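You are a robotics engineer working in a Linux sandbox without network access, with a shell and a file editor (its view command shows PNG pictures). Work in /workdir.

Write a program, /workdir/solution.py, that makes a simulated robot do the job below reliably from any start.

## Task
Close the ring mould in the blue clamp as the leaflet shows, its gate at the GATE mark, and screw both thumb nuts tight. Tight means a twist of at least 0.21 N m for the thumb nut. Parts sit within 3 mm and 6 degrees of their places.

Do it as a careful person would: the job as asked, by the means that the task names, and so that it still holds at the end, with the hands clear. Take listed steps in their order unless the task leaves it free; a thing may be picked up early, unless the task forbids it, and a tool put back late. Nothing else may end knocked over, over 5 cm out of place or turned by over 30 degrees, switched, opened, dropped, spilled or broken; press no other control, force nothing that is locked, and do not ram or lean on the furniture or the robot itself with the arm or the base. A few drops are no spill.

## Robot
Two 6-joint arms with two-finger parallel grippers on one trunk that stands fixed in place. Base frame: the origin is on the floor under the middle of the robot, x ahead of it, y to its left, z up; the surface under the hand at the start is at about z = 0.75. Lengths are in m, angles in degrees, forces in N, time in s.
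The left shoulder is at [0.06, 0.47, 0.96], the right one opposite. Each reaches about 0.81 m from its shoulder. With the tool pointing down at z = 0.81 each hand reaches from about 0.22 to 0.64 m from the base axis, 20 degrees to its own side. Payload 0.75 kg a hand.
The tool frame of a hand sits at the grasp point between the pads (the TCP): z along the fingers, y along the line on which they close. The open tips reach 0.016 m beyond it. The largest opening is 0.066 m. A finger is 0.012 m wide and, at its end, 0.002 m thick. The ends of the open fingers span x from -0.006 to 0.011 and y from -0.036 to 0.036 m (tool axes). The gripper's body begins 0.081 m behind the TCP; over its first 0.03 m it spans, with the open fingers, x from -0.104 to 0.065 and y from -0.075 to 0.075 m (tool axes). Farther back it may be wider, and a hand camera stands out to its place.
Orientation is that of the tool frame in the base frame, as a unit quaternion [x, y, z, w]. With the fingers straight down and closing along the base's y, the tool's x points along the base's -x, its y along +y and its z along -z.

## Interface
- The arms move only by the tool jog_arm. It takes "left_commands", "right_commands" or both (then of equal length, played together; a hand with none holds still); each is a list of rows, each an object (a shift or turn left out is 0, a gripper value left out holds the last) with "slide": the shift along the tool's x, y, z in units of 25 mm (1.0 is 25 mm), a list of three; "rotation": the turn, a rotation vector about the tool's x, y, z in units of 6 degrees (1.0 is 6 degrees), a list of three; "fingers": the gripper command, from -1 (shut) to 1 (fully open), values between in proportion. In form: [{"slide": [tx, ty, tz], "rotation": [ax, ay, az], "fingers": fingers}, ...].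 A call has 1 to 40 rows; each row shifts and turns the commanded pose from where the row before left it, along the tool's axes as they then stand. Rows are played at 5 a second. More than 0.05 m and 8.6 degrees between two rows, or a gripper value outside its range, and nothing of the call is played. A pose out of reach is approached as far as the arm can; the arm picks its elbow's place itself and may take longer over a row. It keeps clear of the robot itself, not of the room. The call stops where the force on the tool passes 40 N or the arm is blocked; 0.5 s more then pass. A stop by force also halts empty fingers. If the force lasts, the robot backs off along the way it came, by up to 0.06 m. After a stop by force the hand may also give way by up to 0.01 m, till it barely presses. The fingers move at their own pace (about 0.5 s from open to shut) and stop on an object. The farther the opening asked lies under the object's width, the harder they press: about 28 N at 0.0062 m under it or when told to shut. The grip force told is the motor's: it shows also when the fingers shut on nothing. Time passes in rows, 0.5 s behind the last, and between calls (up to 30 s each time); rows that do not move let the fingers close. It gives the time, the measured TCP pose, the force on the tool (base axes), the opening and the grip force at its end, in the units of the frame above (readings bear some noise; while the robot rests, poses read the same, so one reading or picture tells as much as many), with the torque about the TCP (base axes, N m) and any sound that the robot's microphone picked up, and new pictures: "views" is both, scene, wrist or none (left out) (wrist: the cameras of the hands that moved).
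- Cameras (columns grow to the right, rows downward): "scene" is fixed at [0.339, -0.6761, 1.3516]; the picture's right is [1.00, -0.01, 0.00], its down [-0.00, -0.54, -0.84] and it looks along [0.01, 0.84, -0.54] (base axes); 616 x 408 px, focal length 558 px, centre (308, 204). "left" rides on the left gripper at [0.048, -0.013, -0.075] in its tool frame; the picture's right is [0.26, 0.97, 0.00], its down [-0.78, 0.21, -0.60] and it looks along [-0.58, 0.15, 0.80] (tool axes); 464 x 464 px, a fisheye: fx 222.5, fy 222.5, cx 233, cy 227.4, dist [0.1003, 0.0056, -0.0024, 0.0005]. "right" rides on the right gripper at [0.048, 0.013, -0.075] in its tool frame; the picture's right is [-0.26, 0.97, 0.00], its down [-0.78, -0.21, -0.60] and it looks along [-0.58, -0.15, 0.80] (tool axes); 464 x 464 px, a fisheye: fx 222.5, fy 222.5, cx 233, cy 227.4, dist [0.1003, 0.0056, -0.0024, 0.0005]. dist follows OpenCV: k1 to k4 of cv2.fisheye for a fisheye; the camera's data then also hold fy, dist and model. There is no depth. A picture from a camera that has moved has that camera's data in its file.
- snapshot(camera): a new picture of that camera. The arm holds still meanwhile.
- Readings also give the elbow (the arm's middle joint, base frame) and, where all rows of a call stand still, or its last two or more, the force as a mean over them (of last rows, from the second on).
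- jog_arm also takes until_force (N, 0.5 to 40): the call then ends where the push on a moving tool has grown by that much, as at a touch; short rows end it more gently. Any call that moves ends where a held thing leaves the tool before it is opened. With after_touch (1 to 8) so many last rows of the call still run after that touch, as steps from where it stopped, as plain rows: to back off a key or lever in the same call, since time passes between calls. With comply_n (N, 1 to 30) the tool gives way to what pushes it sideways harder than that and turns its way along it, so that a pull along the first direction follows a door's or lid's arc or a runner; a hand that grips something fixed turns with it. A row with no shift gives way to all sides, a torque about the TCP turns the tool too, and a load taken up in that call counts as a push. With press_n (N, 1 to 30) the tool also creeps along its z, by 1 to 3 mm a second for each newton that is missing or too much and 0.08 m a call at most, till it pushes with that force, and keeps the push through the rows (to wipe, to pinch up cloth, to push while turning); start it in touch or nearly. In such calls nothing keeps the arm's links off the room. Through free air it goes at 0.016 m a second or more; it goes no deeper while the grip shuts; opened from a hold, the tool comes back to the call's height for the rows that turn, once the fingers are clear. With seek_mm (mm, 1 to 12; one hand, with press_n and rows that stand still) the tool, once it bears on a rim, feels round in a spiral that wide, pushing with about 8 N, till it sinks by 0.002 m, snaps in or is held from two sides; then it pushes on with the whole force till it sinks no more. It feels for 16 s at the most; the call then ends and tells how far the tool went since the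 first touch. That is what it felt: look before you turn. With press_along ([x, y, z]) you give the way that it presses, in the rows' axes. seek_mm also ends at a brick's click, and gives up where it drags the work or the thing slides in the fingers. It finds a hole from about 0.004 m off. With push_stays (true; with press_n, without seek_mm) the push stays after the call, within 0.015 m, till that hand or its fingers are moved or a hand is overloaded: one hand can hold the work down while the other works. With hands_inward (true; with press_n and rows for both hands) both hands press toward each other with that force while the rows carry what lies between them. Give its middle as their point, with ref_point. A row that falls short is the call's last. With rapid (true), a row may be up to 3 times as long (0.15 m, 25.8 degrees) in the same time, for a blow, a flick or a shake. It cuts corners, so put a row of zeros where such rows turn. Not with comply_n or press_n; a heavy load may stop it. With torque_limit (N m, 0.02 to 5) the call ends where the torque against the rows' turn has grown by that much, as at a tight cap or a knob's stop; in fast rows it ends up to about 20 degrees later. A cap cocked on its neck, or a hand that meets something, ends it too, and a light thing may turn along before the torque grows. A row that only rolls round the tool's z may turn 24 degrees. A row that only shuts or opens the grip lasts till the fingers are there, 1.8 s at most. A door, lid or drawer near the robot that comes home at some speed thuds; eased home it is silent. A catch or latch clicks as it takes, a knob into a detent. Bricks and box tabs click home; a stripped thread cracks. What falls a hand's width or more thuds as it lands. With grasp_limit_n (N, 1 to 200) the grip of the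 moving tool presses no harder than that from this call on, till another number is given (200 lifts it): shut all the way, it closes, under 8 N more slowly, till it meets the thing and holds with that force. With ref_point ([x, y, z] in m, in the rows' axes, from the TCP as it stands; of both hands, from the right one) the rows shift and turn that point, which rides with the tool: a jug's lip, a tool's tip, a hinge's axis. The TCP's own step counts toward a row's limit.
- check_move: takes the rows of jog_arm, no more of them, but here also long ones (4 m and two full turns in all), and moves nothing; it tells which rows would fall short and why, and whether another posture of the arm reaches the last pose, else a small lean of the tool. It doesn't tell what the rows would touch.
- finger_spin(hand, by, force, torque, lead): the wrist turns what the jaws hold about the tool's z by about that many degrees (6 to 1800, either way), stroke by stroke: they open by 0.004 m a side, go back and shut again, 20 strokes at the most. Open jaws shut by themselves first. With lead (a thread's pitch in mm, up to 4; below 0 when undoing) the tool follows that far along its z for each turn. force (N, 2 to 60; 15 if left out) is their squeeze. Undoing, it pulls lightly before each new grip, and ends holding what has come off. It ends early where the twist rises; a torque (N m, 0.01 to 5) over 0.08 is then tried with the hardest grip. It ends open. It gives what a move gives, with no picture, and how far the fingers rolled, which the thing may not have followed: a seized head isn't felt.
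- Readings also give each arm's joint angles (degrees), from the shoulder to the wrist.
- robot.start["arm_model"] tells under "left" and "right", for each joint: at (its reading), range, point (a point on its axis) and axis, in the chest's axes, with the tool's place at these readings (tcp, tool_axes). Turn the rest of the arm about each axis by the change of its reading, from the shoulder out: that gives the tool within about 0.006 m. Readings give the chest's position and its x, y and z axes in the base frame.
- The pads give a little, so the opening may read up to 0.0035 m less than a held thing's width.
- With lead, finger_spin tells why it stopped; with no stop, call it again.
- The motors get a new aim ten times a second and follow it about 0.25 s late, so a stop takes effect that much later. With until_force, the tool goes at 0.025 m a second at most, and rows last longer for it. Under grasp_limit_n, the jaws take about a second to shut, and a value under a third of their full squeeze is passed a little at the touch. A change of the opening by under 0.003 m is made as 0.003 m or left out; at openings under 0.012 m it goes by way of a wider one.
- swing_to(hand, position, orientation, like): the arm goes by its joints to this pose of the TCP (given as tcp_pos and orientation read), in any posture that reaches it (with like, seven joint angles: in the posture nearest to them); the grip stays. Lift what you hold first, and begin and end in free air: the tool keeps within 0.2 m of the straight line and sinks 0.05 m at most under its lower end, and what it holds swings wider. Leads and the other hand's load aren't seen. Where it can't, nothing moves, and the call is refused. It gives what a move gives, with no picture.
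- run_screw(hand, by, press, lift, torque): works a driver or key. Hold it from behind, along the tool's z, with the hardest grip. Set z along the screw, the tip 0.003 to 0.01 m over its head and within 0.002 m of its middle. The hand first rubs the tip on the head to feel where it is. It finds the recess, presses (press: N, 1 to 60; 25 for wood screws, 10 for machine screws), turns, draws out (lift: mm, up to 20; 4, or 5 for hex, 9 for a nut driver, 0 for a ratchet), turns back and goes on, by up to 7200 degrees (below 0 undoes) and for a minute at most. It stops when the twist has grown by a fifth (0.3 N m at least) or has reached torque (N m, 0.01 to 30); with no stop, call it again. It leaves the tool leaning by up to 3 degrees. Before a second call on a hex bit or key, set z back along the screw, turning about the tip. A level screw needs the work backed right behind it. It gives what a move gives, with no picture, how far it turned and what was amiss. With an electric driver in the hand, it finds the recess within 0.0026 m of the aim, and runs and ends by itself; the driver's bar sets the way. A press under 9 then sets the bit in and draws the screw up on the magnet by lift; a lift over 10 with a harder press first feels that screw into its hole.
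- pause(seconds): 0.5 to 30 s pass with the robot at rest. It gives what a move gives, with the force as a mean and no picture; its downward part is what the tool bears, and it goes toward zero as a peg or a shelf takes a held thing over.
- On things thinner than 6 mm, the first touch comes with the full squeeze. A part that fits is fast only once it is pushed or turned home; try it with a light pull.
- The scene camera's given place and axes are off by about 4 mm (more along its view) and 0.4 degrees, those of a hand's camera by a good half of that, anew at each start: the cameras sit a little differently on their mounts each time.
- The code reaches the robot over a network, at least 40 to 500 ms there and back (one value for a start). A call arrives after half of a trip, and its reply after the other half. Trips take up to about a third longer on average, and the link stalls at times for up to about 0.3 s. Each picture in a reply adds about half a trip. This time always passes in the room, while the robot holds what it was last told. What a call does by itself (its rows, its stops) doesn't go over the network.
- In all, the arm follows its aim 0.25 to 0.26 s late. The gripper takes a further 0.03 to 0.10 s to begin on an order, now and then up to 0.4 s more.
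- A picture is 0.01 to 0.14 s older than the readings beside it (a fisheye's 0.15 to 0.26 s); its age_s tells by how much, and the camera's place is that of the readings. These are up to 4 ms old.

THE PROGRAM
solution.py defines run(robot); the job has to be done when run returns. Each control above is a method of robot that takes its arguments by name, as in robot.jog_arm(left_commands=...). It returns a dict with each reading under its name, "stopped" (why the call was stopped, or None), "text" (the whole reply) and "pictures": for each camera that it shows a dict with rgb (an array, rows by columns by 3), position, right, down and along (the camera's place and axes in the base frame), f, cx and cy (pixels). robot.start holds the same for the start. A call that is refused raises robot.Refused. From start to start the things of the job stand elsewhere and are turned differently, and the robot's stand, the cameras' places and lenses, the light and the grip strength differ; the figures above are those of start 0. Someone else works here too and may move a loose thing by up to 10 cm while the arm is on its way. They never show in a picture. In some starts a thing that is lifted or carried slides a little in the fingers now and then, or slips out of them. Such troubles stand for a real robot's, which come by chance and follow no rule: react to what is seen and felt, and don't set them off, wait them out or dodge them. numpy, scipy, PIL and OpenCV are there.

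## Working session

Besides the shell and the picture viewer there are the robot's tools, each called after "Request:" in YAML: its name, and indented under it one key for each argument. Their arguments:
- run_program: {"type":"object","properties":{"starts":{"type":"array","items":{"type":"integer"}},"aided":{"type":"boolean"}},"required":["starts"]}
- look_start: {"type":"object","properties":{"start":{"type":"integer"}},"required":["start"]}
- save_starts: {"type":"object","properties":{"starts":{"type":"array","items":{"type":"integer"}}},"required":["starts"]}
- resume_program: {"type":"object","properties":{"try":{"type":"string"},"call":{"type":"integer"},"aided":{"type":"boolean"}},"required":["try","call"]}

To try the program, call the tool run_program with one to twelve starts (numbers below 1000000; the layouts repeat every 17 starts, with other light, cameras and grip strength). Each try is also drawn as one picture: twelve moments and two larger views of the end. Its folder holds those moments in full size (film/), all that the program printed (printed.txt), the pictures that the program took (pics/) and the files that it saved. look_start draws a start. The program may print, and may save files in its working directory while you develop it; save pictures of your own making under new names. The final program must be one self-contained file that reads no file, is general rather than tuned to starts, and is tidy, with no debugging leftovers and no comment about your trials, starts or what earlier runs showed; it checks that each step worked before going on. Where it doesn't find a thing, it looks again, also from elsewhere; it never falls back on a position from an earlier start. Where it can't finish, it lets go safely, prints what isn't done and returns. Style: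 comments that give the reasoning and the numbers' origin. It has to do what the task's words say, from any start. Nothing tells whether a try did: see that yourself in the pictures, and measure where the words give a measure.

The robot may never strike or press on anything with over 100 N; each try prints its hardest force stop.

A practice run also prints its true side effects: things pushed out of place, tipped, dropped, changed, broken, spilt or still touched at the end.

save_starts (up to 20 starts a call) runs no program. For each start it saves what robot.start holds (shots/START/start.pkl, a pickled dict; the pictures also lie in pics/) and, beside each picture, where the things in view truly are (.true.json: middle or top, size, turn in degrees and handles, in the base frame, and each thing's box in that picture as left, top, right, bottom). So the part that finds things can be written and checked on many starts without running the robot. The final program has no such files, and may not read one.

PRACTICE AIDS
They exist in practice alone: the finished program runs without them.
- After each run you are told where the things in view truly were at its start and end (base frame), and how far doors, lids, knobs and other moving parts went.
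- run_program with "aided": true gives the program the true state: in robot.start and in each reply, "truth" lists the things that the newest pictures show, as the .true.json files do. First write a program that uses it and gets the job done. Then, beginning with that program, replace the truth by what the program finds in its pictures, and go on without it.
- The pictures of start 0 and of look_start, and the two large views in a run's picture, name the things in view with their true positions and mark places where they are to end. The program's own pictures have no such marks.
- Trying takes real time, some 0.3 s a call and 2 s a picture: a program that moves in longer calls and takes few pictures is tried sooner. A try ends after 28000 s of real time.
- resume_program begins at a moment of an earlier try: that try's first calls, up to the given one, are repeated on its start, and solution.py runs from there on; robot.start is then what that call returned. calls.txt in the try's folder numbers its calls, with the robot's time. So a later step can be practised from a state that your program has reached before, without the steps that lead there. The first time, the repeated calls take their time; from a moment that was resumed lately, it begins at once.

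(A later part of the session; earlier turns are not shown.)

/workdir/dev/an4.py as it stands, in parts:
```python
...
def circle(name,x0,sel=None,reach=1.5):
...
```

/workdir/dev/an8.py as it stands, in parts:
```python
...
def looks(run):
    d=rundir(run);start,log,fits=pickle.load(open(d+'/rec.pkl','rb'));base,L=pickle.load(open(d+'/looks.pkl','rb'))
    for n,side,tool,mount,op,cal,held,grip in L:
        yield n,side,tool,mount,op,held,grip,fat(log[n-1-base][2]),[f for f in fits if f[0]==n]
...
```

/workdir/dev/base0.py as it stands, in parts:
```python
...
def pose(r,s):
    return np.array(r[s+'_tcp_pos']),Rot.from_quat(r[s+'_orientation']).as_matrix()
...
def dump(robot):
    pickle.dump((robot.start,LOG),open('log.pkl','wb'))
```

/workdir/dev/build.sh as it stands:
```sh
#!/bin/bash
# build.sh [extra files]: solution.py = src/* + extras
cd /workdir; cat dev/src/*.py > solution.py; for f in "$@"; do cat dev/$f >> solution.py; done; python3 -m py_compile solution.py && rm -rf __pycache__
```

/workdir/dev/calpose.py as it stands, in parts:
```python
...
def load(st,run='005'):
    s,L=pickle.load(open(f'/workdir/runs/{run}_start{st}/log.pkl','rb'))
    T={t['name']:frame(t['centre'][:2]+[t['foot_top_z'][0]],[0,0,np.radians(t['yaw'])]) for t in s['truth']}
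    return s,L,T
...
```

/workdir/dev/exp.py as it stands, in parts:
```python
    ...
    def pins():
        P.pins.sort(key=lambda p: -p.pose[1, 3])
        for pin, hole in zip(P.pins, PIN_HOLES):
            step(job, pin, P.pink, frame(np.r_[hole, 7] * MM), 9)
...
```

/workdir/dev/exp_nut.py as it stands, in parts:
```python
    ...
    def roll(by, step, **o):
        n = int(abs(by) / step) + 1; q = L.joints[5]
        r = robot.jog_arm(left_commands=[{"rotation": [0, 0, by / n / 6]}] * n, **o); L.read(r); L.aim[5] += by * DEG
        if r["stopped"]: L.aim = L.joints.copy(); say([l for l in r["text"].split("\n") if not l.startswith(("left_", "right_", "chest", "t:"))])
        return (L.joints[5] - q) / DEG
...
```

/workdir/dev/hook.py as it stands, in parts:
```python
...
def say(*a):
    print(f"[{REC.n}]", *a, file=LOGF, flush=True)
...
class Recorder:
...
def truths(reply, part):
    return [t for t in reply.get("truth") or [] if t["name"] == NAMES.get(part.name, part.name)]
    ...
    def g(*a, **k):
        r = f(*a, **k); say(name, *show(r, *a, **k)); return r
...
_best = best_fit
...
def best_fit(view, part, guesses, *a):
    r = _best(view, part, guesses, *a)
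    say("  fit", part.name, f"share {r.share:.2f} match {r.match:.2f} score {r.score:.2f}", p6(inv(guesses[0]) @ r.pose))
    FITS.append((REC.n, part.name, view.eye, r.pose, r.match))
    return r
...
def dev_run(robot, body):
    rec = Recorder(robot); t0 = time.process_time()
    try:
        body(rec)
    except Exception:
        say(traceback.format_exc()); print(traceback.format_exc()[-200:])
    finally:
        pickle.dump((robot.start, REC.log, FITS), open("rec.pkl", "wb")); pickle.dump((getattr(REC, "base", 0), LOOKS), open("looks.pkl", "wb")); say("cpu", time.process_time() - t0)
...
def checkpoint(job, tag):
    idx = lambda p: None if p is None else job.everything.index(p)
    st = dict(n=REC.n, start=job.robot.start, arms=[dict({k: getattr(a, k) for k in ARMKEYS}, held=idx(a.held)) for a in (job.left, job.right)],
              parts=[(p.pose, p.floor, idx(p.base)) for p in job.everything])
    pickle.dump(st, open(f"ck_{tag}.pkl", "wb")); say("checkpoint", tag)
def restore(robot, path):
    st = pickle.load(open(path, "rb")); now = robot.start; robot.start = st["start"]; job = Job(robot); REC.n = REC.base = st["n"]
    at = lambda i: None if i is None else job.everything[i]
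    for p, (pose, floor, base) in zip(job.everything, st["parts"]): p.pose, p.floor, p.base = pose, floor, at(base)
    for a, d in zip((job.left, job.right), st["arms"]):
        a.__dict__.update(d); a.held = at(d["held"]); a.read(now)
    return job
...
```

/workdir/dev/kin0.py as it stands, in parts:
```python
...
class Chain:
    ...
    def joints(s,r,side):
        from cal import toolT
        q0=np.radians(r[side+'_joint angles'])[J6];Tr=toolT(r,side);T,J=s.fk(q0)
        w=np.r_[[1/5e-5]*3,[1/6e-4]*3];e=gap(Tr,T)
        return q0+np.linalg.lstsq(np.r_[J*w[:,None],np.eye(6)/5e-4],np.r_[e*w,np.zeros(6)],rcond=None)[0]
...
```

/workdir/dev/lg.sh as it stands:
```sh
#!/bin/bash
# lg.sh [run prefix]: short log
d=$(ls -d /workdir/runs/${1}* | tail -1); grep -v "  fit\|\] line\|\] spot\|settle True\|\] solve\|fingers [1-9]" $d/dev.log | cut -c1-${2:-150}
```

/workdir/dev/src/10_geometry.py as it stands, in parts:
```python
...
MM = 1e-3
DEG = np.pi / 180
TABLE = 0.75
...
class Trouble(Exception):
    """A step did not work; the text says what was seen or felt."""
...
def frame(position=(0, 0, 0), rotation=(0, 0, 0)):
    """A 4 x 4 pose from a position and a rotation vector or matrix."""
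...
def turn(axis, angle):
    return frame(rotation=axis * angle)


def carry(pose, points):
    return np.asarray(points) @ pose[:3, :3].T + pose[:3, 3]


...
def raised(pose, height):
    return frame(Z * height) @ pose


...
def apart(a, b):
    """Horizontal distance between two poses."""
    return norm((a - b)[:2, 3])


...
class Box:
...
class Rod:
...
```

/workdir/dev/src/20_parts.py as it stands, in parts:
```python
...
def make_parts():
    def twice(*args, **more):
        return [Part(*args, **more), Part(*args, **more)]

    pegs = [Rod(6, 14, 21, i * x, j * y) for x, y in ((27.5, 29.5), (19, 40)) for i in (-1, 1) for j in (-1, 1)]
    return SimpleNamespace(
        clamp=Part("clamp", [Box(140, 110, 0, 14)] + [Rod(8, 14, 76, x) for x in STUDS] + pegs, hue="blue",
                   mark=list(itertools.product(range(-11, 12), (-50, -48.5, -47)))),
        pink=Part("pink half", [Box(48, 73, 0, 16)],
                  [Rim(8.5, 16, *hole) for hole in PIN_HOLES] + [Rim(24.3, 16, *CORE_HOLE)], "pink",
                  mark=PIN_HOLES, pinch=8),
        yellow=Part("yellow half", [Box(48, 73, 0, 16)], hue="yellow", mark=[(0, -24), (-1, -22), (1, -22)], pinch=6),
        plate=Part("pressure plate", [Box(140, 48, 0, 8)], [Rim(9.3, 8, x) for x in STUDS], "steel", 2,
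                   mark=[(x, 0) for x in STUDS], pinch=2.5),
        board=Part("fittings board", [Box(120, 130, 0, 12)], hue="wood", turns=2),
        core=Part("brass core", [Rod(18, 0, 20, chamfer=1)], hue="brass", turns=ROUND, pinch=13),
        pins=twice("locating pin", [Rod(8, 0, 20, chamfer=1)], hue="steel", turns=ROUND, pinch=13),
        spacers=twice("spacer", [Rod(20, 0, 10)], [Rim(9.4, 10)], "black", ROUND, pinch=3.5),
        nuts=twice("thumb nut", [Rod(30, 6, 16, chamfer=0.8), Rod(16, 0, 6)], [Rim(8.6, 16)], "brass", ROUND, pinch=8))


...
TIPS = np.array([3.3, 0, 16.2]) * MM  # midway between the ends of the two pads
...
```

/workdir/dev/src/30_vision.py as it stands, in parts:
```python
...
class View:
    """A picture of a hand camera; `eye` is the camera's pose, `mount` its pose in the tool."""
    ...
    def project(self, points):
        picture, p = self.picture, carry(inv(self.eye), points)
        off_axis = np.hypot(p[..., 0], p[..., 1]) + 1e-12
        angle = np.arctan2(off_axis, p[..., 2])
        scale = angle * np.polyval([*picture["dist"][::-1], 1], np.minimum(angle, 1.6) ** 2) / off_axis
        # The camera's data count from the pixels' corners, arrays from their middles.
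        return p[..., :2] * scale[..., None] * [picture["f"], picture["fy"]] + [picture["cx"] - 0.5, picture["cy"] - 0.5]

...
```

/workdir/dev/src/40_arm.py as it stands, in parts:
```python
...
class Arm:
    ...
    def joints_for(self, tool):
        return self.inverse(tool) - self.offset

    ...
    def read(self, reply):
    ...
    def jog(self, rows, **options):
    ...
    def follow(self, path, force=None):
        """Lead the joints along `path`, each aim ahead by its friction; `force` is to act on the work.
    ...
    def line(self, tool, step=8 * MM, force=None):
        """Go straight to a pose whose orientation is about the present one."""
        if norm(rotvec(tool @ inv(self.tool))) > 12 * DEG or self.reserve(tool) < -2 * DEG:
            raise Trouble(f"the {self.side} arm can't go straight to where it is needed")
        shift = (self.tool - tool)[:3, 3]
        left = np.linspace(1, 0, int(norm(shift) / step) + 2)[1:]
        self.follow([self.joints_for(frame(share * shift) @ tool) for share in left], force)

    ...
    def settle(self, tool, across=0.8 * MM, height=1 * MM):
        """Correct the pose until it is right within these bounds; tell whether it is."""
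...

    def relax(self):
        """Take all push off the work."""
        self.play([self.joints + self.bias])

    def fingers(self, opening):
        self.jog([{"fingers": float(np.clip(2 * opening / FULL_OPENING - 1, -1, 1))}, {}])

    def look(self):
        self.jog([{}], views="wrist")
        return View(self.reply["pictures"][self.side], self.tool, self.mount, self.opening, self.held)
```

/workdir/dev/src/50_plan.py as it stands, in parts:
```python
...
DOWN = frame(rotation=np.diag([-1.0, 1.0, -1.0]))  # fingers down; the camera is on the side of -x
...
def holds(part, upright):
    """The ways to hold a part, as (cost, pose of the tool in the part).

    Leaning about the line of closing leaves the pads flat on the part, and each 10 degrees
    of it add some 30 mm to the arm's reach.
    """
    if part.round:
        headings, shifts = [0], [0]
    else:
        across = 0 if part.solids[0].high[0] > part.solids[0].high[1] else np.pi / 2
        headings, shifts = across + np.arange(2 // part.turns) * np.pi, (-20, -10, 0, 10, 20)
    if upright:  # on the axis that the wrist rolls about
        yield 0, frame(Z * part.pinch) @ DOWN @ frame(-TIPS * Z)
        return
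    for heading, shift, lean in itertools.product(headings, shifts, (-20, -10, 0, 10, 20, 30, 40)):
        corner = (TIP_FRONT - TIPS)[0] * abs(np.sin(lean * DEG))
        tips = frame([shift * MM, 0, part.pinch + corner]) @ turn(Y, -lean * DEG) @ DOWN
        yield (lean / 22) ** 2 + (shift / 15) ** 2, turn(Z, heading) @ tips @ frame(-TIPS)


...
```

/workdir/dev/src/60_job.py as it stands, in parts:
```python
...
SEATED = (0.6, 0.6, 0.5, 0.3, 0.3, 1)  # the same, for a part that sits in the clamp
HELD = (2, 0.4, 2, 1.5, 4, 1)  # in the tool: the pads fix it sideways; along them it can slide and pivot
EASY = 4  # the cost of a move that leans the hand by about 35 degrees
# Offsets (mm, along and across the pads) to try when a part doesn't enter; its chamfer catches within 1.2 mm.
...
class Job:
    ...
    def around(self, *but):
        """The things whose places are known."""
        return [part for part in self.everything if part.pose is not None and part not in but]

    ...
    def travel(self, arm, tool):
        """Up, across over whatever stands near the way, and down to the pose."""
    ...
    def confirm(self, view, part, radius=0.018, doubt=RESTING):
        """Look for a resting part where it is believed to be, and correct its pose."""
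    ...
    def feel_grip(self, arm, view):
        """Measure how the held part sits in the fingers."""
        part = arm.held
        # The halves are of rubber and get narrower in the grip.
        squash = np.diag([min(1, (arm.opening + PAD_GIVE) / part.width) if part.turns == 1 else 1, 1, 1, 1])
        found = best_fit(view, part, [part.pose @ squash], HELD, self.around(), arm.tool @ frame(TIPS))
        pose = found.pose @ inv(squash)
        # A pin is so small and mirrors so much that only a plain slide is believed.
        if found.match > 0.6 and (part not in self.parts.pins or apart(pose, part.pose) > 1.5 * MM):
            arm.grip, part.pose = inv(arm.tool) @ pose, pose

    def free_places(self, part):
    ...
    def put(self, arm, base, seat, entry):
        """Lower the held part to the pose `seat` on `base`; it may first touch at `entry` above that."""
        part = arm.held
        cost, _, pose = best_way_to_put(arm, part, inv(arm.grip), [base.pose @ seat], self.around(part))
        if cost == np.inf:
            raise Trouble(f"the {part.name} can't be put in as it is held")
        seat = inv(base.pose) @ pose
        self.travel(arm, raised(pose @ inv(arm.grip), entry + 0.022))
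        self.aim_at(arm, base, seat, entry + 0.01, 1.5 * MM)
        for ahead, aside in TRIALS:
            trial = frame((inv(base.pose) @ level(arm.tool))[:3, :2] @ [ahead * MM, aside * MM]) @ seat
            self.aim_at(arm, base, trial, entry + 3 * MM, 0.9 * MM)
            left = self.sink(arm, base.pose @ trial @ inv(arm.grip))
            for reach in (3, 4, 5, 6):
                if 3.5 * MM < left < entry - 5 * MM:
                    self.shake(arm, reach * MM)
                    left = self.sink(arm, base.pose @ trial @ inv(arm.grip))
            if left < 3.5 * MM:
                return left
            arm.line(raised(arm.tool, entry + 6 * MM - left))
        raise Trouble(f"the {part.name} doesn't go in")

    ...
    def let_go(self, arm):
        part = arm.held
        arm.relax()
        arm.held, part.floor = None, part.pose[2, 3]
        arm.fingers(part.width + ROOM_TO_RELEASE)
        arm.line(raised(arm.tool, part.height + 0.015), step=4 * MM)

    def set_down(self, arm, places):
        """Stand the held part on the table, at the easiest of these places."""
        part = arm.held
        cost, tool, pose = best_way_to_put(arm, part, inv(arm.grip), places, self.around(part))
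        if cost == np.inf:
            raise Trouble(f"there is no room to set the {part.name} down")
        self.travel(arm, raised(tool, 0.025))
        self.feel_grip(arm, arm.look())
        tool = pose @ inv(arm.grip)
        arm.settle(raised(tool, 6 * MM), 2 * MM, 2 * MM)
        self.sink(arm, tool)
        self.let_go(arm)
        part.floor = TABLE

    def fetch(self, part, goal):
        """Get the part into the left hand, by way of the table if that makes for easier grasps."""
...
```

```bash
cd /workdir; python3 - <<'E'
import re
def sub(f,a,b,n=1):
    s=open(f).read(); assert a in s,(f,a); open(f,'w').write(s.replace(a,b,n))
sub('dev/src/20_parts.py','Rod(30, 6, 16, chamfer=0.8)','Rod(30, 6, 16, chamfer=0.3)')
sub('dev/src/20_parts.py','Rod(18, 0, 20, chamfer=1)','Rod(18, 0, 20, chamfer=1.3)')
sub('dev/src/20_parts.py','Box(48, 73, 0, 16)','Box(48.4, 73.4, 0, 16)',2)
sub('dev/src/50_plan.py','''    if upright:  # on the axis that the wrist rolls about
        yield 0, frame(Z * part.pinch) @ DOWN @ frame(-TIPS * Z)
        return
    for heading, shift, lean in itertools.product(headings, shifts, (-20, -10, 0, 10, 20, 30, 40)):''','''    for heading, shift, lean in itertools.product(headings, shifts, [0] if upright else range(-20, 41, 10)):''')
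sub('dev/src/40_arm.py','''    def relax(self):''','''    def roll(self, angle, step=23 * DEG, **options):
        """Turn the wrist alone; gives how far it went."""
        before, count = self.joints[5], int(abs(angle) / step) + 1
        self.aim = self.aim + np.eye(6)[5] * angle
        self.jog([{"rotation": [0, 0, angle / count / (6 * DEG)]}] * count, **options)
        return self.joints[5] - before

    def relax(self):''')
E
cat > dev/an10.py <<'E'
"""held-part fits: how far can a slide be recovered?"""
from an8 import *
from an8 import _best
H=pickle.load(open('/tmp/rp/H.pkl','rb'));P=g['make_parts']()
by={p.name:p for e in vars(P).values() for p in (e if isinstance(e,list) else [e])}
seen=set()
for run,n,held,side,tool,mount,op,grip,r in H:
    if (run,held,side) in seen: continue
    seen.add((run,held,side));p=by[held];v=View(r['pictures'][side],tool,mount,op,p)
    sq=np.diag([min(1,(op+1.5*MM)/p.width) if p.turns==1 else 1,1,1,1]);out=[]
    for dx,dz in[(0,0),(3,0),(-3,0),(6,0),(-6,0),(0,3),(0,-3),(0,6)]:
        f=_best(v,p,[tool@frame([dx*MM,0,dz*MM])@grip@sq],(2,.4,2,1.5,4,1),(),tool@frame(TIPS))
        d=((inv(tool)@f.pose)-grip)[:3,3]/MM;out.append(f'{d[0]:4.1f},{d[2]:4.1f} {f.match:.2f}/{f.score:.2f}')
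    print(run,n,held[:6],' | '.join(out))
E
cd dev; python3 an10.py
```

```text
020 88 pink h  0.2, 0.8 0.96/0.86 |  0.2, 0.8 0.96/0.86 |  0.2, 0.8 0.96/0.86 |  0.2, 0.8 0.96/0.86 | -4.3,-0.2 0.55/0.37 |  0.2, 0.8 0.96/0.86 |  0.1, 0.8 0.96/0.86 |  0.2, 0.8 0.96/0.86
020 139 locati -1.3, 0.2 0.85/0.69 |  3.5, 0.7 0.46/0.31 | -1.5, 0.8 0.85/0.69 |  4.4, 3.2 0.62/0.44 | -5.8,-1.2 0.47/0.29 | -1.9, 1.3 0.82/0.57 | -0.7,-1.3 0.92/0.64 | -2.2, 6.4 0.73/0.47
021 82 pink h  0.1, 0.7 0.99/0.87 |  0.1, 0.7 0.99/0.87 |  0.1, 0.7 0.99/0.87 |  0.1, 0.7 0.99/0.87 |  0.1, 0.7 0.99/0.87 |  0.1, 0.7 0.99/0.88 |  0.1, 0.7 0.99/0.87 |  0.1, 0.7 0.99/0.87
022 84 pink h -0.3, 0.7 0.99/0.86 | -0.3, 0.7 0.99/0.86 | -0.3, 0.7 0.99/0.86 | -0.3, 0.7 0.99/0.86 | -0.3, 0.7 0.99/0.86 | -0.3, 0.7 0.99/0.87 | -0.3, 0.6 0.99/0.86 | -0.3, 0.7 0.99/0.86
022 126 locati -0.3, 0.8 0.65/0.51 |  1.4, 1.6 0.42/0.38 | -2.4, 0.7 0.97/0.76 |  4.9, 0.1 0.40/0.24 | -2.3,-2.6 0.59/0.43 | -2.5, 5.5 0.77/0.57 | -2.1,-0.6 0.91/0.70 | -2.8, 7.0 0.77/0.55
022 241 brass   0.2,-2.2 0.94/0.76 | -0.1,-3.3 0.85/0.70 |  0.2,-2.2 0.94/0.76 |  5.9, 0.3 0.26/0.17 | -4.6,-1.6 0.35/0.23 | -0.2,-3.2 0.84/0.68 |  0.2,-2.3 0.94/0.76 | -1.4, 1.6 0.57/0.51
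022 284 yellow -0.7, 1.3 0.99/0.80 | -0.7, 1.3 1.00/0.80 | -0.7, 1.3 0.99/0.80 |  5.5, 1.6 0.48/0.37 | -0.7, 1.3 0.99/0.80 | -0.7, 1.3 0.99/0.80 | -0.7, 1.3 1.00/0.80 | -0.7, 1.4 0.99/0.80
022 330 pressu -0.0,-0.5 0.96/0.78 | -0.0,-0.5 0.96/0.78 | -0.0,-0.5 0.96/0.78 | -0.0,-0.5 0.96/0.79 | -0.0,-0.5 0.96/0.78 | -0.0,-0.5 0.96/0.79 |  0.0,-0.5 0.97/0.79 | -0.0,-0.5 0.96/0.78
022 365 pressu  0.0, 0.0 0.82/0.64 |  5.9, 0.9 0.61/0.44 |  0.0, 0.0 0.82/0.64 | 10.1, 2.0 0.62/0.46 |  0.0, 0.0 0.82/0.64 |  0.0, 0.0 0.82/0.64 |  0.0, 0.0 0.82/0.64 |  0.0, 0.0 0.82/0.64
026 329 pressu -0.8,-0.2 0.95/0.77 | -0.8,-0.2 0.95/0.76 | -0.8,-0.2 0.96/0.76 |  8.9,-1.4 0.75/0.57 | -0.8,-0.2 0.95/0.76 | -0.8,-0.2 0.95/0.77 | -0.8,-0.2 0.96/0.77 | -0.8,-0.2 0.95/0.76
026 355 pressu -0.0, 0.1 0.82/0.62 |  3.4, 0.6 0.62/0.44 | -0.0, 0.1 0.82/0.62 |  6.4, 1.1 0.62/0.45 | -0.0, 0.1 0.82/0.62 | -0.0, 0.1 0.82/0.62 | -0.0, 0.1 0.82/0.62 | -0.0, 0.1 0.82/0.62
026 396 spacer -2.2, 2.0 0.73/0.53 |  1.9, 4.8 0.12/0.27 | -2.2, 2.0 0.76/0.53 |  3.7, 0.7 0.05/0.10 | -6.2, 0.0 0.06/0.14 |  0.4, 6.8 0.15/0.29 | -2.2, 1.9 0.76/0.53 | -0.3, 8.0 0.16/0.31
026 428 spacer -0.7, 1.0 0.87/0.57 |  1.8, 4.2 0.27/0.31 | -0.9, 1.1 0.30/0.15 |  7.1,-1.5 0.21/0.12 | -6.0, 0.1 0.07/0.14 | -1.7, 7.4 0.31/0.39 | -0.7, 0.8 0.87/0.56 | -1.1, 7.5 0.31/0.38
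026 511 thumb  -1.5, 1.1 0.97/0.81 | -2.2, 1.5 0.80/0.61 | -0.9, 1.0 0.80/0.64 |  6.0, 0.1 0.06/0.05 | -4.3,-0.9 0.26/0.16 | -1.6, 1.2 0.97/0.80 | -1.5, 1.1 0.96/0.80 | -4.1, 4.5 0.49/0.31
026 538 thumb  -1.0, 1.0 0.88/0.67 |  0.1,-2.2 0.65/0.41 | -1.5, 2.0 0.75/0.53 |  6.8, 1.4 0.32/0.19 | -4.1,-2.0 0.25/0.17 | -1.0, 1.1 0.89/0.67 | -0.1, 0.5 0.90/0.67 | -2.6, 6.1 0.49/0.29
029 510 thumb  -0.3, 1.0 1.00/0.79 | -0.3, 1.1 1.00/0.78 | -2.3,-1.8 0.32/0.18 |  4.9,-0.7 0.21/0.12 | -3.8,-1.1 0.14/0.09 | -0.3, 1.1 0.99/0.80 | -0.2, 1.0 0.98/0.79 | -0.3, 1.1 1.00/0.79
029 545 thumb  -3.6, 1.0 0.69/0.58 |  3.7, 0.1 0.30/0.17 | -3.5, 1.1 0.88/0.70 |  5.6, 1.5 0.22/0.13 | -6.7, 0.2 0.42/0.24 | -0.1, 4.2 0.33/0.21 | -3.4, 0.9 0.85/0.69 | -0.7, 6.7 0.40/0.23
```

```bash
cd /workdir; cat > dev/an10.py <<'E'
"""held-part fits against the truth (tied by the clamp in the same picture): an10.py RUN..."""
from an8 import *
from an8 import _best
import itertools
P=g['make_parts']()
by={p.name:p for e in vars(P).values() for p in (e if isinstance(e,list) else [e])}
for run in sys.argv[1:]:
  for n,side,tool,mount,op,held,grip,r,fits in looks(run):
    c=[f for f in fits if f[1]=='clamp'];tc=g['truths'](r,P.clamp)
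    if not held or not c or not tc: continue
    p=by[held];T=c[0][3]@inv(g['true_pose'](tc[0]));ts=g['truths'](r,p)
    if not ts: continue
    cen=min((carry(T,t['centre']) for t in ts),key=lambda q:norm(q-tool[:3,3]))
    v=View(r['pictures'][side],tool,mount,op,p)
    sq=np.diag([min(1,(op+1.5*MM)/p.width) if p.turns==1 else 1,1,1,1]);out=[]
    err=lambda pose:tool[:3,:3].T@(carry(pose,p.height/2*Z)-cen)/MM
    G=lambda L:[tool@frame([dx*MM,0,dz*MM])@grip@sq for dx,dz in L]
    for L,doubt in(([(0,0)],(2,.4,2,1.5,4,1)),(itertools.product((0,-2,2,-4,4),(0,-2.5,2.5)),(2,.4,2,1.5,4,1)),(itertools.product((0,-2,2,-4,4),(0,-2.5,2.5)),(2,.4,2,.7,2,1))):
        f=_best(v,p,G(L),doubt,(),tool@frame(TIPS));e=err(f.pose)
        out.append(f'{e[0]:4.1f},{e[1]:4.1f},{e[2]:4.1f} t{g["tilt_of"](f.pose@inv(sq))/DEG:3.0f} {f.match:.2f}/{f.score:.2f}')
    e=err(tool@grip);print(run,n,held[:6],f'prior {e[0]:4.1f},{e[1]:4.1f},{e[2]:4.1f} |',' | '.join(out),'tilt',min(ts,key=lambda t:norm(carry(T,t['centre'])-cen))['tilt'])
E
cd dev; python3 an10.py 020 022 026 029
```

```text
020 92 pink h prior -0.8, 0.1, 2.4 | -0.8, 0.5, 1.9 t  4 0.96/0.88 | -0.8, 0.5, 1.9 t  4 0.96/0.88 | -0.8, 0.5, 1.8 t  3 0.96/0.88 tilt 4
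020 97 pink h prior -0.3,-0.1, 2.6 | -0.3, 0.2, 1.9 t  4 0.99/0.87 | -0.3, 0.2, 1.9 t  4 0.99/0.87 | -0.3, 0.2, 1.9 t  4 1.00/0.87 tilt 4
022 84 pink h prior  0.8, 0.3,-1.0 |  0.6, 0.3,-0.3 t  1 0.99/0.86 |  0.6, 0.3,-0.3 t  1 0.99/0.86 |  0.6, 0.3,-0.3 t  1 0.99/0.86 tilt 0
022 88 pink h prior -0.1,-0.1,-0.3 | -0.1,-0.0,-0.2 t  1 0.96/0.84 | -0.2,-0.0,-0.2 t  1 0.96/0.85 | -0.2,-0.0,-0.2 t  1 0.96/0.85 tilt 1
022 126 locati prior  0.8, 0.9, 0.2 |  0.0, 0.5, 1.1 t  2 0.65/0.51 | -2.3, 1.1, 2.0 t  2 0.97/0.77 | -2.2, 1.0, 1.6 t  2 0.97/0.75 tilt 1
022 131 locati prior  1.4,-0.0, 0.2 | -0.2,-0.1, 1.3 t  2 0.67/0.52 | -1.7, 0.3, 1.4 t  1 0.89/0.68 | -1.7, 0.3, 1.2 t  1 0.87/0.67 tilt 0
022 189 locati prior  1.0, 0.5, 0.1 | -0.7, 0.7, 1.1 t  7 0.78/0.66 | -1.6, 0.9, 1.6 t  1 0.97/0.84 | -1.5, 0.9, 1.5 t  1 0.97/0.84 tilt 1
022 197 locati prior -0.3,-0.0, 1.6 | -0.5,-0.0, 2.4 t  1 0.79/0.61 | -1.2, 0.1, 2.4 t  6 0.92/0.73 | -1.2, 0.1, 2.2 t  5 0.86/0.68 tilt 6
022 241 brass  prior -0.8, 0.1, 1.7 | -0.4, 0.1,-0.6 t  3 0.94/0.76 | -0.4, 0.1,-0.6 t  3 0.93/0.78 | -0.3, 0.1,-0.8 t  3 0.93/0.78 tilt 1
022 246 brass  prior -1.6, 0.2, 0.7 | -0.6,-0.1,-1.2 t  1 0.91/0.77 | -0.4,-0.1,-1.4 t  1 0.89/0.78 | -0.5,-0.1,-1.3 t  1 0.93/0.79 tilt 0
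022 284 yellow prior  0.5,-0.4,-1.4 | -0.0,-0.3,-0.1 t  1 0.99/0.80 | -0.0,-0.3,-0.1 t  1 1.00/0.80 | -0.0,-0.3,-0.1 t  1 0.99/0.80 tilt 1
022 287 yellow prior  0.2,-0.3,-0.3 |  0.0,-0.3,-0.2 t  0 1.00/0.84 |  0.0,-0.3,-0.2 t  0 1.00/0.84 |  0.0,-0.3,-0.2 t  0 1.00/0.84 tilt 1
022 365 pressu prior  0.6, 0.4,-1.5 |  0.6, 0.5,-1.4 t  0 0.82/0.64 |  0.6, 0.5,-1.4 t  0 0.82/0.64 |  0.6, 0.4,-1.5 t  0 0.82/0.64 tilt 0
022 371 pressu prior  0.5, 0.3,-2.1 |  0.4, 0.3,-2.1 t  0 0.88/0.68 |  0.5, 0.3,-2.1 t  0 0.88/0.68 |  0.5, 0.3,-2.0 t  0 0.88/0.68 tilt 1
022 388 pressu prior  0.9,-0.3, 0.5 |  1.0,-0.2, 0.0 t  1 0.90/0.70 |  1.0,-0.2, 0.0 t  1 0.90/0.70 |  1.0,-0.2, 0.0 t  1 0.91/0.70 tilt 0
026 355 pressu prior  0.7, 0.5,-1.3 |  0.7, 0.5,-1.2 t  0 0.82/0.62 |  0.7, 0.5,-1.2 t  0 0.82/0.62 |  0.7, 0.5,-1.2 t  0 0.82/0.62 tilt 1
026 358 pressu prior  0.0, 0.7,-1.7 | -0.0, 0.7,-1.7 t  0 0.85/0.65 | -0.0, 0.7,-1.7 t  0 0.85/0.65 | -0.0, 0.7,-1.7 t  0 0.84/0.65 tilt 1
026 428 spacer prior -0.2, 0.8,-0.1 | -0.9, 1.0, 0.9 t  1 0.87/0.57 | -1.0, 1.1, 1.1 t  1 0.89/0.58 | -1.0, 1.0, 1.1 t  1 0.87/0.58 tilt 0
026 433 spacer prior -1.0, 0.6, 1.1 | -1.2, 0.7, 1.5 t  1 0.84/0.58 | -1.2, 0.7, 1.5 t  1 0.85/0.60 | -1.2, 0.7, 1.5 t  1 0.85/0.60 tilt 1
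026 472 spacer prior -1.2, 0.3, 0.9 | -0.8, 0.5, 1.6 t  2 0.93/0.55 | -0.8, 0.5, 1.6 t  2 0.93/0.55 | -0.8, 0.5, 1.6 t  1 0.93/0.55 tilt 1
026 474 spacer prior -0.6, 1.3, 1.8 | -0.6, 1.3, 1.9 t  1 0.93/0.54 | -0.6, 1.3, 2.0 t  1 0.93/0.55 | -0.7, 1.3, 2.1 t  1 0.93/0.55 tilt 2
026 538 thumb  prior  0.8, 0.1,-2.5 |  0.1,-0.0,-1.5 t  2 0.88/0.67 |  0.1,-0.0,-1.5 t  2 0.91/0.68 |  0.1,-0.0,-1.5 t  2 0.89/0.68 tilt 0
026 540 thumb  prior  0.4,-0.8,-2.8 |  0.2,-0.8,-2.1 t  3 0.92/0.66 | -0.1,-0.7,-1.5 t  3 0.85/0.67 |  0.2,-0.8,-2.2 t  3 0.91/0.66 tilt 2
029 545 thumb  prior  2.5, 0.5,-1.9 | -0.8, 0.2,-0.9 t  3 0.69/0.58 | -0.8, 0.2,-0.9 t  2 0.89/0.70 | -0.8, 0.2,-0.9 t  2 0.88/0.70 tilt 1
029 549 thumb  prior  2.8,-0.1,-1.7 |  1.9,-0.8,-3.3 t  4 0.57/0.36 | -0.2,-0.4,-0.9 t  2 0.89/0.68 | -0.3,-0.4,-0.8 t  1 0.90/0.68 tilt 0
029 664 thumb  prior  5.5, 0.5,-2.2 |  4.4,-0.7,-4.4 t 11 0.63/0.43 |  1.4,-0.0,-1.0 t  3 0.96/0.76 |  1.5,-0.0,-1.0 t  3 0.93/0.76 tilt 1
029 666 thumb  prior  5.0, 0.0,-2.8 |  4.1,-1.2,-5.1 t 11 0.62/0.43 |  0.8,-0.5,-1.5 t  2 0.94/0.72 |  0.9,-0.5,-1.6 t  2 0.93/0.72 tilt 0
```

```bash
cd /workdir; cat > dev/an11.py <<'E'
from an8 import *
from an8 import _best
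import itertools,cv2
P=g['make_parts']();p=P.pins[0];tiles=[]
for run in sys.argv[1:]:
  for n,side,tool,mount,op,held,grip,r,fits in looks(run):
    c=[f for f in fits if f[1]=='clamp'];tc=g['truths'](r,P.clamp)
    if held!='locating pin' or not c or not tc: continue
    T=c[0][3]@inv(g['true_pose'](tc[0]));ts=g['truths'](r,p)
    cen=min((carry(T,t['centre']) for t in ts),key=lambda q:norm(q-tool[:3,3]));print(ts[0]['size'])
    v=View(r['pictures'][side],tool,mount,op,p);true=frame(cen-.01*Z)
    f=_best(v,p,[tool@frame([dx*MM,0,dz*MM])@grip for dx,dz in itertools.product((0,-2,2),(0,-2.5,2.5))],(2,.4,2,.7,2,1),(),tool@frame(TIPS))
    c0=v.project(cen).astype(int);R=32;S=7
    im=cv2.resize(r['pictures'][side]['rgb'][c0[1]-R:c0[1]+R,c0[0]-R:c0[0]+R],None,fx=S,fy=S,interpolation=cv2.INTER_CUBIC)
    for pose,col in((true,(0,255,0)),(f.pose,(255,0,0))):
        for q in g['outline'](v,p,pose,()).pixels: cv2.circle(im,tuple(np.round((q-c0+R+.5)*S).astype(int)),2,col,-1)
    tiles.append(im)
cv2.imwrite('/workdir/pics/m.png',np.hstack(tiles[:3])[...,::-1])
E
cd dev; python3 an11.py 022
```

```text
[0.008, 0.008, 0.02]
[0.008, 0.008, 0.02]
[0.008, 0.008, 0.02]
[0.008, 0.008, 0.02]
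```

View /workdir/pics/m.png

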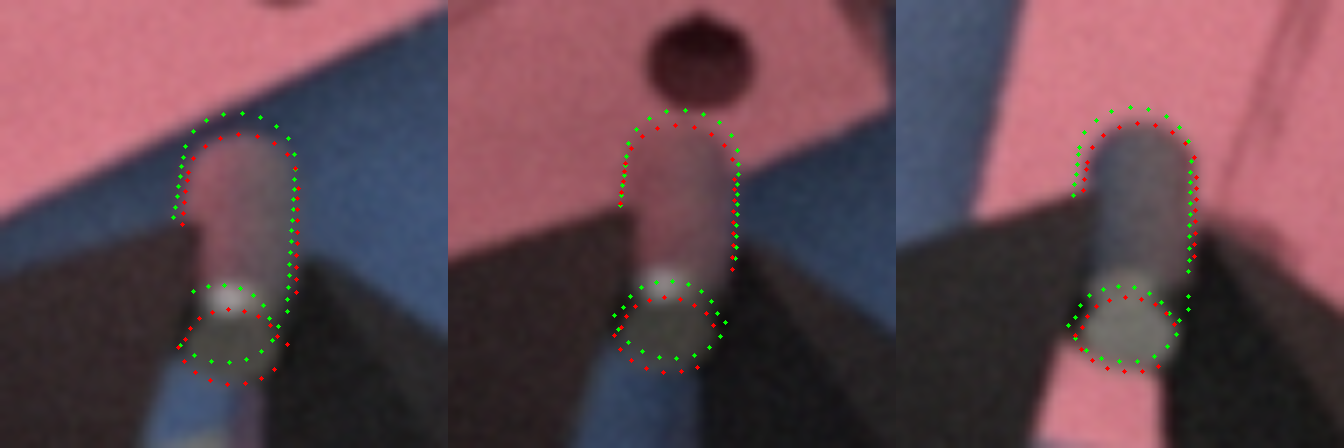

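```bash
cd /workdir; python3 - <<'E'
def sub(f,a,b,n=1):
    s=open(f).read(); assert a in s,(f,a); open(f,'w').write(s.replace(a,b,n))
f='dev/src/60_job.py'
sub(f,'''        found = best_fit(view, part, [part.pose @ squash], HELD, self.around(), arm.tool @ frame(TIPS))
        pose = found.pose @ inv(squash)
        # A pin is so small and mirrors so much that only a plain slide is believed.
        if found.match > 0.6 and (part not in self.parts.pins or apart(pose, part.pose) > 1.5 * MM):
            arm.grip, part.pose = inv(arm.tool) @ pose, pose
''','''        for slides in SLIDES:
            guesses = [arm.tool @ frame([x * MM, 0, z * MM]) @ arm.grip @ squash for x, z in slides]
            found = best_fit(view, part, guesses, HELD, self.around(), arm.tool @ frame(TIPS))
            if found.match > 0.7 and found.score > 0.5:
                break
        else:
            raise Trouble(f"the {part.name} doesn't sit in the fingers as it was taken")
        pose = found.pose @ inv(squash)
        # A pin is too thin for its distance to be judged within 3 mm, so only a plain slide is believed.
        if part not in self.parts.pins or norm((pose - part.pose)[:3, 3]) > 3.5 * MM:
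            arm.grip, part.pose = inv(arm.tool) @ pose, pose
''')
sub(f,'''HELD = (2, 0.4, 2, 1.5, 4, 1)  # in the tool: the pads fix it sideways; along them it can slide and pivot
''','''HELD = (2, 0.4, 2, 1, 3, 1)  # in the tool: the pads fix it sideways; along them it can slide and pivot
# Slides in the fingers (mm along the tool's x and z) to start fits from; a fit catches within about 2 mm.
SLIDES = [list(itertools.product(*steps)) for steps in (((0, -2.5, 2.5), (0, 2.5)), (range(-9, 10, 2), range(-6, 10, 3)))]
''')
sub(f,'''            if left < 3.5 * MM:
                return left
''','''            if left < 3.5 * MM and (part not in self.parts.nuts or self.bites(arm)):
                return
''')
sub(f,"            arm.line(raised(arm.tool, entry + 6 * MM - left))","            arm.line(raised(arm.tool, entry + 6 * MM - (part.pose - base.pose @ seat)[2, 3]))")
sub(f,'''        arm.held, part.floor = None, part.pose[2, 3]
''','''        arm.held = None
''')
sub(f,'''        self.let_go(arm)
        part.floor = TABLE
''','''        self.let_go(arm)
        part.floor, part.pose[2, 3] = TABLE, TABLE
''')
E
cat > dev/src/70_steps.py <<'E'


# ---------------------------------------------------------------- the steps

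NUT_START, NUT_SEAT, PITCH = 71.5 * MM, 64 * MM, 1.25 * MM  # a nut drops 4.5 mm over the stud's tip
STROKE = 155 * DEG  # the wrist rolls this far to either side


class Moulder(Job):
    def install(self, part, base, place, entry):
        """Bring a part to `place` (mm, on `base`), which it enters from `entry` mm higher."""
        arm, seat = self.left, frame(np.array(place) * MM)
        self.fetch(part, base.pose @ seat)
        self.put(arm, base, seat, entry * MM)
        self.let_go(arm)
        part.pose, part.base = base.pose @ seat, base
        part.floor = part.pose[2, 3]

    def bites(self, arm):
        """Give the held nut a first turn, and tell by a light pull whether the thread has caught."""
        def turned(angle):
            centre = frame(arm.held.pose[:3, 3])
            poses = [centre @ turn(Z, -share * angle) @ inv(centre) @ arm.tool for share in np.linspace(0, 1, 20)[1:]]
            arm.follow([arm.joints_for(pose) for pose in poses], -1 * Z)

        angle = min(STROKE - arm.joints[5], 130 * DEG)
        turned(angle)
        before = arm.tool
        arm.line(raised(before, 8 * MM), 3 * MM, 0 * Z)
        caught = (arm.tool - before)[2, 3] < 3 * MM
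        say("bites", angle / DEG, (arm.tool - before)[:3, 3] / MM)
        if caught:
            arm.held.turned = angle
        else:
            turned(-angle)
        return caught

    def grasp_nut(self, nut, roll):
        """Close the upright hand on a nut on its stud, with the wrist's axis along that and the wrist at `roll`."""
        arm = self.left
        nut.pose[2, 3] = TABLE + NUT_START - PITCH * nut.turned / (2 * np.pi)
        tool = frame(nut.pose[:3, 3] + 9 * MM * Z) @ DOWN @ frame(-TIPS * Z)
        tool = tool @ turn(Z, roll - arm.joints_for(tool)[5])
        arm.fingers(nut.width + 8 * MM)
        if apart(arm.tool, tool) < 0.01:
            arm.roll(roll - arm.aim[5])
        else:
            self.travel(arm, raised(tool, 0.025))
        arm.settle(tool, 1 * MM, 1 * MM)
        arm.relax()
        arm.fingers(0)
E
cat > dev/exp_nut.py <<'E'
def body(robot):
    global Job
    Job = Moulder
    job = restore(robot, "/workdir/runs/026_start0/ck_spacers.pkl"); P = job.parts; L = job.left
    def tq(): return np.array(L.reply["left_torque"]) @ L.tool[:3, 2]
    def state(tag, nut):
        v = L.look(); ts = truths(L.reply, nut); t = min(ts, key=lambda t: norm(t["centre"][:2] - L.tool[:2, 3])) if ts else {}
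        say(tag, f"turned {nut.turned / DEG:.0f} lag {(L.aim - L.joints)[5] / DEG:.1f} tq {tq():.3f}", L.opening, t.get("centre"), t.get("yaw"), t.get("tilt"), [(x["centre"][2], x["tilt"]) for x in truths(L.reply, P.plate)], L.reply.get("sound"))
    for nut, x in zip(P.nuts, (-55, 55)):
        job.install(nut, P.clamp, (x, 0, 71.5), 4.5); state("on", nut)
        while nut.turned < 1790 * DEG:
            job.grasp_nut(nut, -STROKE); nut.turned += L.roll(min(2 * STROKE, 1800 * DEG - nut.turned)); state("run", nut)
        L.fingers(38 * MM); L.line(raised(L.tool, .025)); state("above", nut)
    checkpoint(job, "down"); pickle.dump([n.turned for n in P.nuts], open("turned.pkl", "wb"))
    for k in range(4):
        for nut in P.nuts:
            job.grasp_nut(nut, -100 * DEG)
            for i in range(10):
                nut.turned += L.roll(10 * DEG, 3 * DEG); say(f"  {nut.turned / DEG:.0f} tq {tq():.3f} lag {(L.aim - L.joints)[5] / DEG:.1f}", L.reply.get("sound"))
                if abs(tq()) > 0.25: break
            state("step", nut); L.relax()
def run(robot):
    dev_run(robot, body)
E
dev/build.sh hook.py exp_nut.py
```

```text
(no output)
```

Request:
resume_program:
  try: "026_start0"
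  call: 491
  aided: true

```text
start 0: the program ran to its end; ended at 1615 s after 400 calls; force stops 0; side effects: mould nut0 is still touched; picture: runs/030_start0/film.png
truly, at the start (base frame, m): mould clamp middle [0.437, 0.118, 0.788], turned -166.0 degrees; pink mould half middle [0.29, 0.145, 0.758], turned 114.0 degrees; brass core middle [0.318, -0.118, 0.772], turned -104.0 degrees; yellow mould half middle [0.457, 0.238, 0.758], turned 83.0 degrees; pressure plate middle [0.493, -0.088, 0.766], turned -87.0 degrees; locating pin middle [0.334, -0.039, 0.766], turned -104.0 degrees; spacer middle [0.372, -0.059, 0.767], turned -104.0 degrees; locating pin middle [0.324, -0.078, 0.766], turned -104.0 degrees; spacer middle [0.358, -0.117, 0.767], turned -104.0 degrees; thumb nut middle [0.416, -0.07, 0.77], turned -104.0 degrees; thumb nut middle [0.402, -0.128, 0.77], turned -104.0 degrees; fittings board middle [0.368, -0.089, 0.756], turned -104.0 degrees; plate rest middle [0.493, -0.088, 0.756], turned -87.0 degrees; mould leaflet middle [0.747, 0.174, 0.883], turned -75.0 degrees; ring case middle [0.44, 0.485, 0.769], turned -89.0 degrees; ring case middle [0.355, 0.485, 0.769], turned -94.0 degrees
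truly, at the end (base frame, m): mould clamp middle [0.436, 0.12, 0.788], turned -166.0 degrees; pink mould half middle [0.437, 0.12, 0.772], turned -166.0 degrees; yellow mould half middle [0.437, 0.119, 0.788], turned -165.0 degrees; pressure plate middle [0.437, 0.12, 0.8], turned 14.0 degrees; spacer middle [0.383, 0.107, 0.809], turned 64.0 degrees; spacer middle [0.489, 0.134, 0.809], turned -50.0 degrees; thumb nut middle [0.383, 0.106, 0.822], turned -68.0 degrees; thumb nut middle [0.489, 0.134, 0.822], turned -59.0 degrees; fittings board middle [0.367, -0.088, 0.756], turned -103.0 degrees; plate rest middle [0.493, -0.088, 0.756], turned -87.0 degrees; counterweight middle [0.525, -0.531, 0.767], turned -90.0 degrees; mould leaflet middle [0.747, 0.174, 0.883], turned -75.0 degrees; ring case middle [0.355, 0.485, 0.769], turned -94.0 degrees; weight board middle [0.555, -0.565, 0.765], turned -90.0 degrees; ring case middle [0.525, 0.485, 0.769], turned -86.0 degrees; counterweight middle [0.595, -0.599, 0.767], turned -90.0 degrees
```

```bash
cd /workdir; dev/lg.sh 030 130 | grep -v "fingers\|sink" | awk '/tq/ && !/turned/ {printf "%s/%s/%s ", $2,$4,$6; if ($7!="None") printf "%s ", $0; next} {print}'
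```

```text
[494] take thumb nut right cost 0.2 lean 0 [45.31 50.44 73.85  0.49 54.54 -3.22]
[519] take thumb nut left cost 0.1 lean 1 [-66.95  57.95  62.5    6.12  61.58  11.  ]
[543] settle False [ 0.57 -0.25  0.13]
[552] bites 130.0 [-0.67  1.49 -0.  ]
[556] on turned 130 lag -0.2 tq -0.010 0.036 [0.489, 0.133, 0.829] 178.0 0 [(0.8, 0)] None
[565] run turned 439 lag 0.4 tq -0.071 0.027 [0.489, 0.135, 0.828] -124.0 0 [(0.8, 0)] None
[572] run turned 749 lag 0.3 tq -0.070 0.027 [0.49, 0.134, 0.827] -75.0 0 [(0.8, 0)] None
[581] run turned 1058 lag 0.1 tq -0.051 0.0274 [0.49, 0.134, 0.826] -27.0 0 [(0.8, 0)] None
[592] run turned 1367 lag 0.2 tq -0.070 0.0274 [0.49, 0.135, 0.825] 19.0 0 [(0.8, 0)] None
[599] run turned 1676 lag 0.6 tq -0.130 0.0274 [0.49, 0.136, 0.823] 66.0 0 [(0.8, 0)] None
[609] run turned 1799 lag 0.4 tq -0.111 0.0277 [0.491, 0.135, 0.823] -59.0 0 [(0.8, 0)] None
[612] above turned 1799 lag -0.1 tq 0.020 0.0376 [0.491, 0.135, 0.823] -59.0 0 [(0.8, 0)] None
[614] take thumb nut right cost 0.2 lean 0 [48.57 59.83 55.43  0.53 63.52  0.01]
[639] take thumb nut left cost 0.1 lean 1 [-66.94  57.97  62.45   5.93  61.62  11.02]
[676] bites 130.0 [-1.51  2.12  0.33]
[680] on turned 130 lag 0.1 tq -0.032 0.036 [0.383, 0.109, 0.829] 163.0 0 [(0.8, 0)] None
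[688] run turned 439 lag 0.5 tq -0.100 0.027 [0.381, 0.109, 0.828] -136.0 0 [(0.8, 0)] None
[695] run turned 749 lag 0.9 tq -0.070 0.0274 [0.381, 0.107, 0.827] -78.0 0 [(0.8, 0)] None
[704] run turned 1058 lag 0.8 tq -0.070 0.029 [0.381, 0.107, 0.826] -16.0 0 [(0.8, 0)] None
[711] run turned 1367 lag 0.7 tq -0.080 0.027 [0.381, 0.106, 0.825] 46.0 0 [(0.8, 0)] None
[719] run turned 1676 lag 0.7 tq -0.099 0.027 [0.381, 0.106, 0.824] 93.0 0 [(0.8, 0)] None
[729] run turned 1799 lag 0.9 tq -0.070 0.0272 [0.381, 0.105, 0.823] -34.0 0 [(0.8, 0)] None
[732] above turned 1799 lag 0.2 tq 0.001 0.0382 [0.381, 0.105, 0.823] -34.0 0 [(0.8, 0)] None
[732] checkpoint down
1809/-0.050/0.6 1819/-0.110/0.7 1829/-0.070/0.9 1839/-0.080/0.9 1849/-0.070/0.9 1859/-0.050/0.8 1869/-0.040/0.5 1879/-0.080/1.0 1889/-0.100/0.7 1899/-0.110/0.8 [751] step turned 1899 lag 0.8 tq -0.070 0.027 [0.488, 0.134, 0.823] -148.0 0 [(0.8, 0)] None
1809/-0.041/0.7 1819/-0.082/0.8 1829/-0.121/0.8 1839/-0.141/0.8 1849/-0.130/1.0 1859/-0.081/1.0 1869/-0.080/0.5 1879/-0.101/0.6 1889/-0.090/0.5 1899/-0.081/0.7 [770] step turned 1899 lag 0.5 tq -0.080 0.029 [0.382, 0.106, 0.823] -134.0 0 [(0.8, 0)] None
1908/-0.093/0.7 1918/-0.102/0.9 1928/-0.042/0.7 1938/-0.092/0.7 1948/-0.102/0.7 1958/-0.070/0.7 1968/-0.091/0.8 1978/-0.063/0.7 1988/-0.091/0.6 1998/-0.091/0.6 [791] step turned 1998 lag 0.6 tq -0.091 0.027 [0.489, 0.134, 0.822] 121.0 0 [(0.8, 0)] None
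1908/-0.071/0.6 1918/-0.081/0.6 1928/-0.090/1.1 1938/-0.129/1.3 1948/-0.110/1.3 1958/-0.071/0.8 1968/-0.120/0.9 1978/-0.120/0.8 1989/-0.080/0.5 1998/-0.070/0.6 [810] step turned 1998 lag 0.4 tq -0.080 0.0286 [0.382, 0.106, 0.822] 125.0 0 [(0.8, 0)] None
2008/-0.090/0.9 2018/-0.060/0.7 2028/-0.060/0.5 2038/-0.060/0.7 2048/-0.070/0.5 2058/-0.110/0.4 2068/-0.050/0.5 2078/-0.110/0.8 2087/-0.110/0.9 2098/-0.040/0.9 [832] step turned 2098 lag 0.9 tq -0.080 0.027 [0.489, 0.134, 0.822] 32.0 0 [(0.8, 0)] None
2008/-0.090/0.8 2018/-0.021/0.5 2028/-0.080/1.0 2038/-0.070/0.6 2048/-0.100/1.1 2058/-0.140/1.2 2068/-0.110/1.2 2078/-0.080/1.0 2088/-0.080/0.7 2098/-0.120/0.8 [851] step turned 2098 lag 0.8 tq -0.090 0.027 [0.383, 0.106, 0.822] 22.0 0 [(0.8, 0)] None
2107/-0.102/1.0 2117/-0.094/0.8 2127/-0.072/0.9 2137/-0.084/0.7 2147/-0.082/0.7 2157/-0.112/0.7 2167/-0.082/0.7 2177/-0.062/0.8 2187/-0.071/0.6 2197/-0.082/0.6 [871] step turned 2197 lag 0.5 tq -0.071 0.027 [0.489, 0.134, 0.822] -59.0 0 [(0.8, 0)] None
2108/-0.110/0.7 2118/-0.070/0.5 2128/-0.101/0.7 2138/-0.101/0.8 2147/-0.061/1.1 2157/-0.080/1.1 2167/-0.071/0.9 2178/-0.061/0.7 2187/-0.172/0.9 2197/-0.170/1.3 [890] step turned 2197 lag 1.1 tq -0.100 0.027 [0.383, 0.106, 0.822] -68.0 0 [(0.8, 0)] None
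[891] cpu 10.382141887
```

```bash
cd /workdir; cat > dev/exp_nut2.py <<'E'
def body(robot):
    global Job
    Job = Moulder
    job = restore(robot, "/workdir/runs/030_start0/ck_down.pkl"); P = job.parts; L = job.left
    L.aim = L.joints.copy()
    def tq(): return np.array(L.reply["left_torque"]) @ L.tool[:3, 2]
    def state(tag, nut):
        v = L.look(); ts = truths(L.reply, nut); t = min(ts, key=lambda t: norm(t["centre"][:2] - L.tool[:2, 3])) if ts else {}
        say(tag, f"turned {nut.turned / DEG:.0f} lag {(L.aim - L.joints)[5] / DEG:.1f} tq {tq():.3f}", L.opening, t.get("centre"), t.get("yaw"), t.get("tilt"), [(x["centre"][2], x["tilt"]) for x in truths(L.reply, P.plate)], L.reply.get("sound"), job.confirm(v, P.clamp, 0))
    for nut in P.nuts: nut.turned = 2197 * DEG
    for limit in (.3, .3, .5, 1.5):
        for nut in P.nuts[::-1]:
            job.grasp_nut(nut, -150 * DEG); state("grip", nut)
            for i in range(40):
                nut.turned += L.roll(6 * DEG, 3 * DEG); say(f"  {nut.turned / DEG:.0f} tq {tq():.2f} lag {(L.aim - L.joints)[5] / DEG:.1f}", L.reply.get("sound"))
                if abs(tq()) > limit: break
            state("step", nut); L.relax()
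def run(robot):
    dev_run(robot, body)
E
dev/build.sh hook.py exp_nut2.py; grep -c . runs/030_start0/calls.txt; tail -3 runs/030_start0/calls.txt | cut -c1-200
```

```text
891
889 1612.8 s jog_arm
890 1613.8 s jog_arm
891 1615.1 s jog_arm
```

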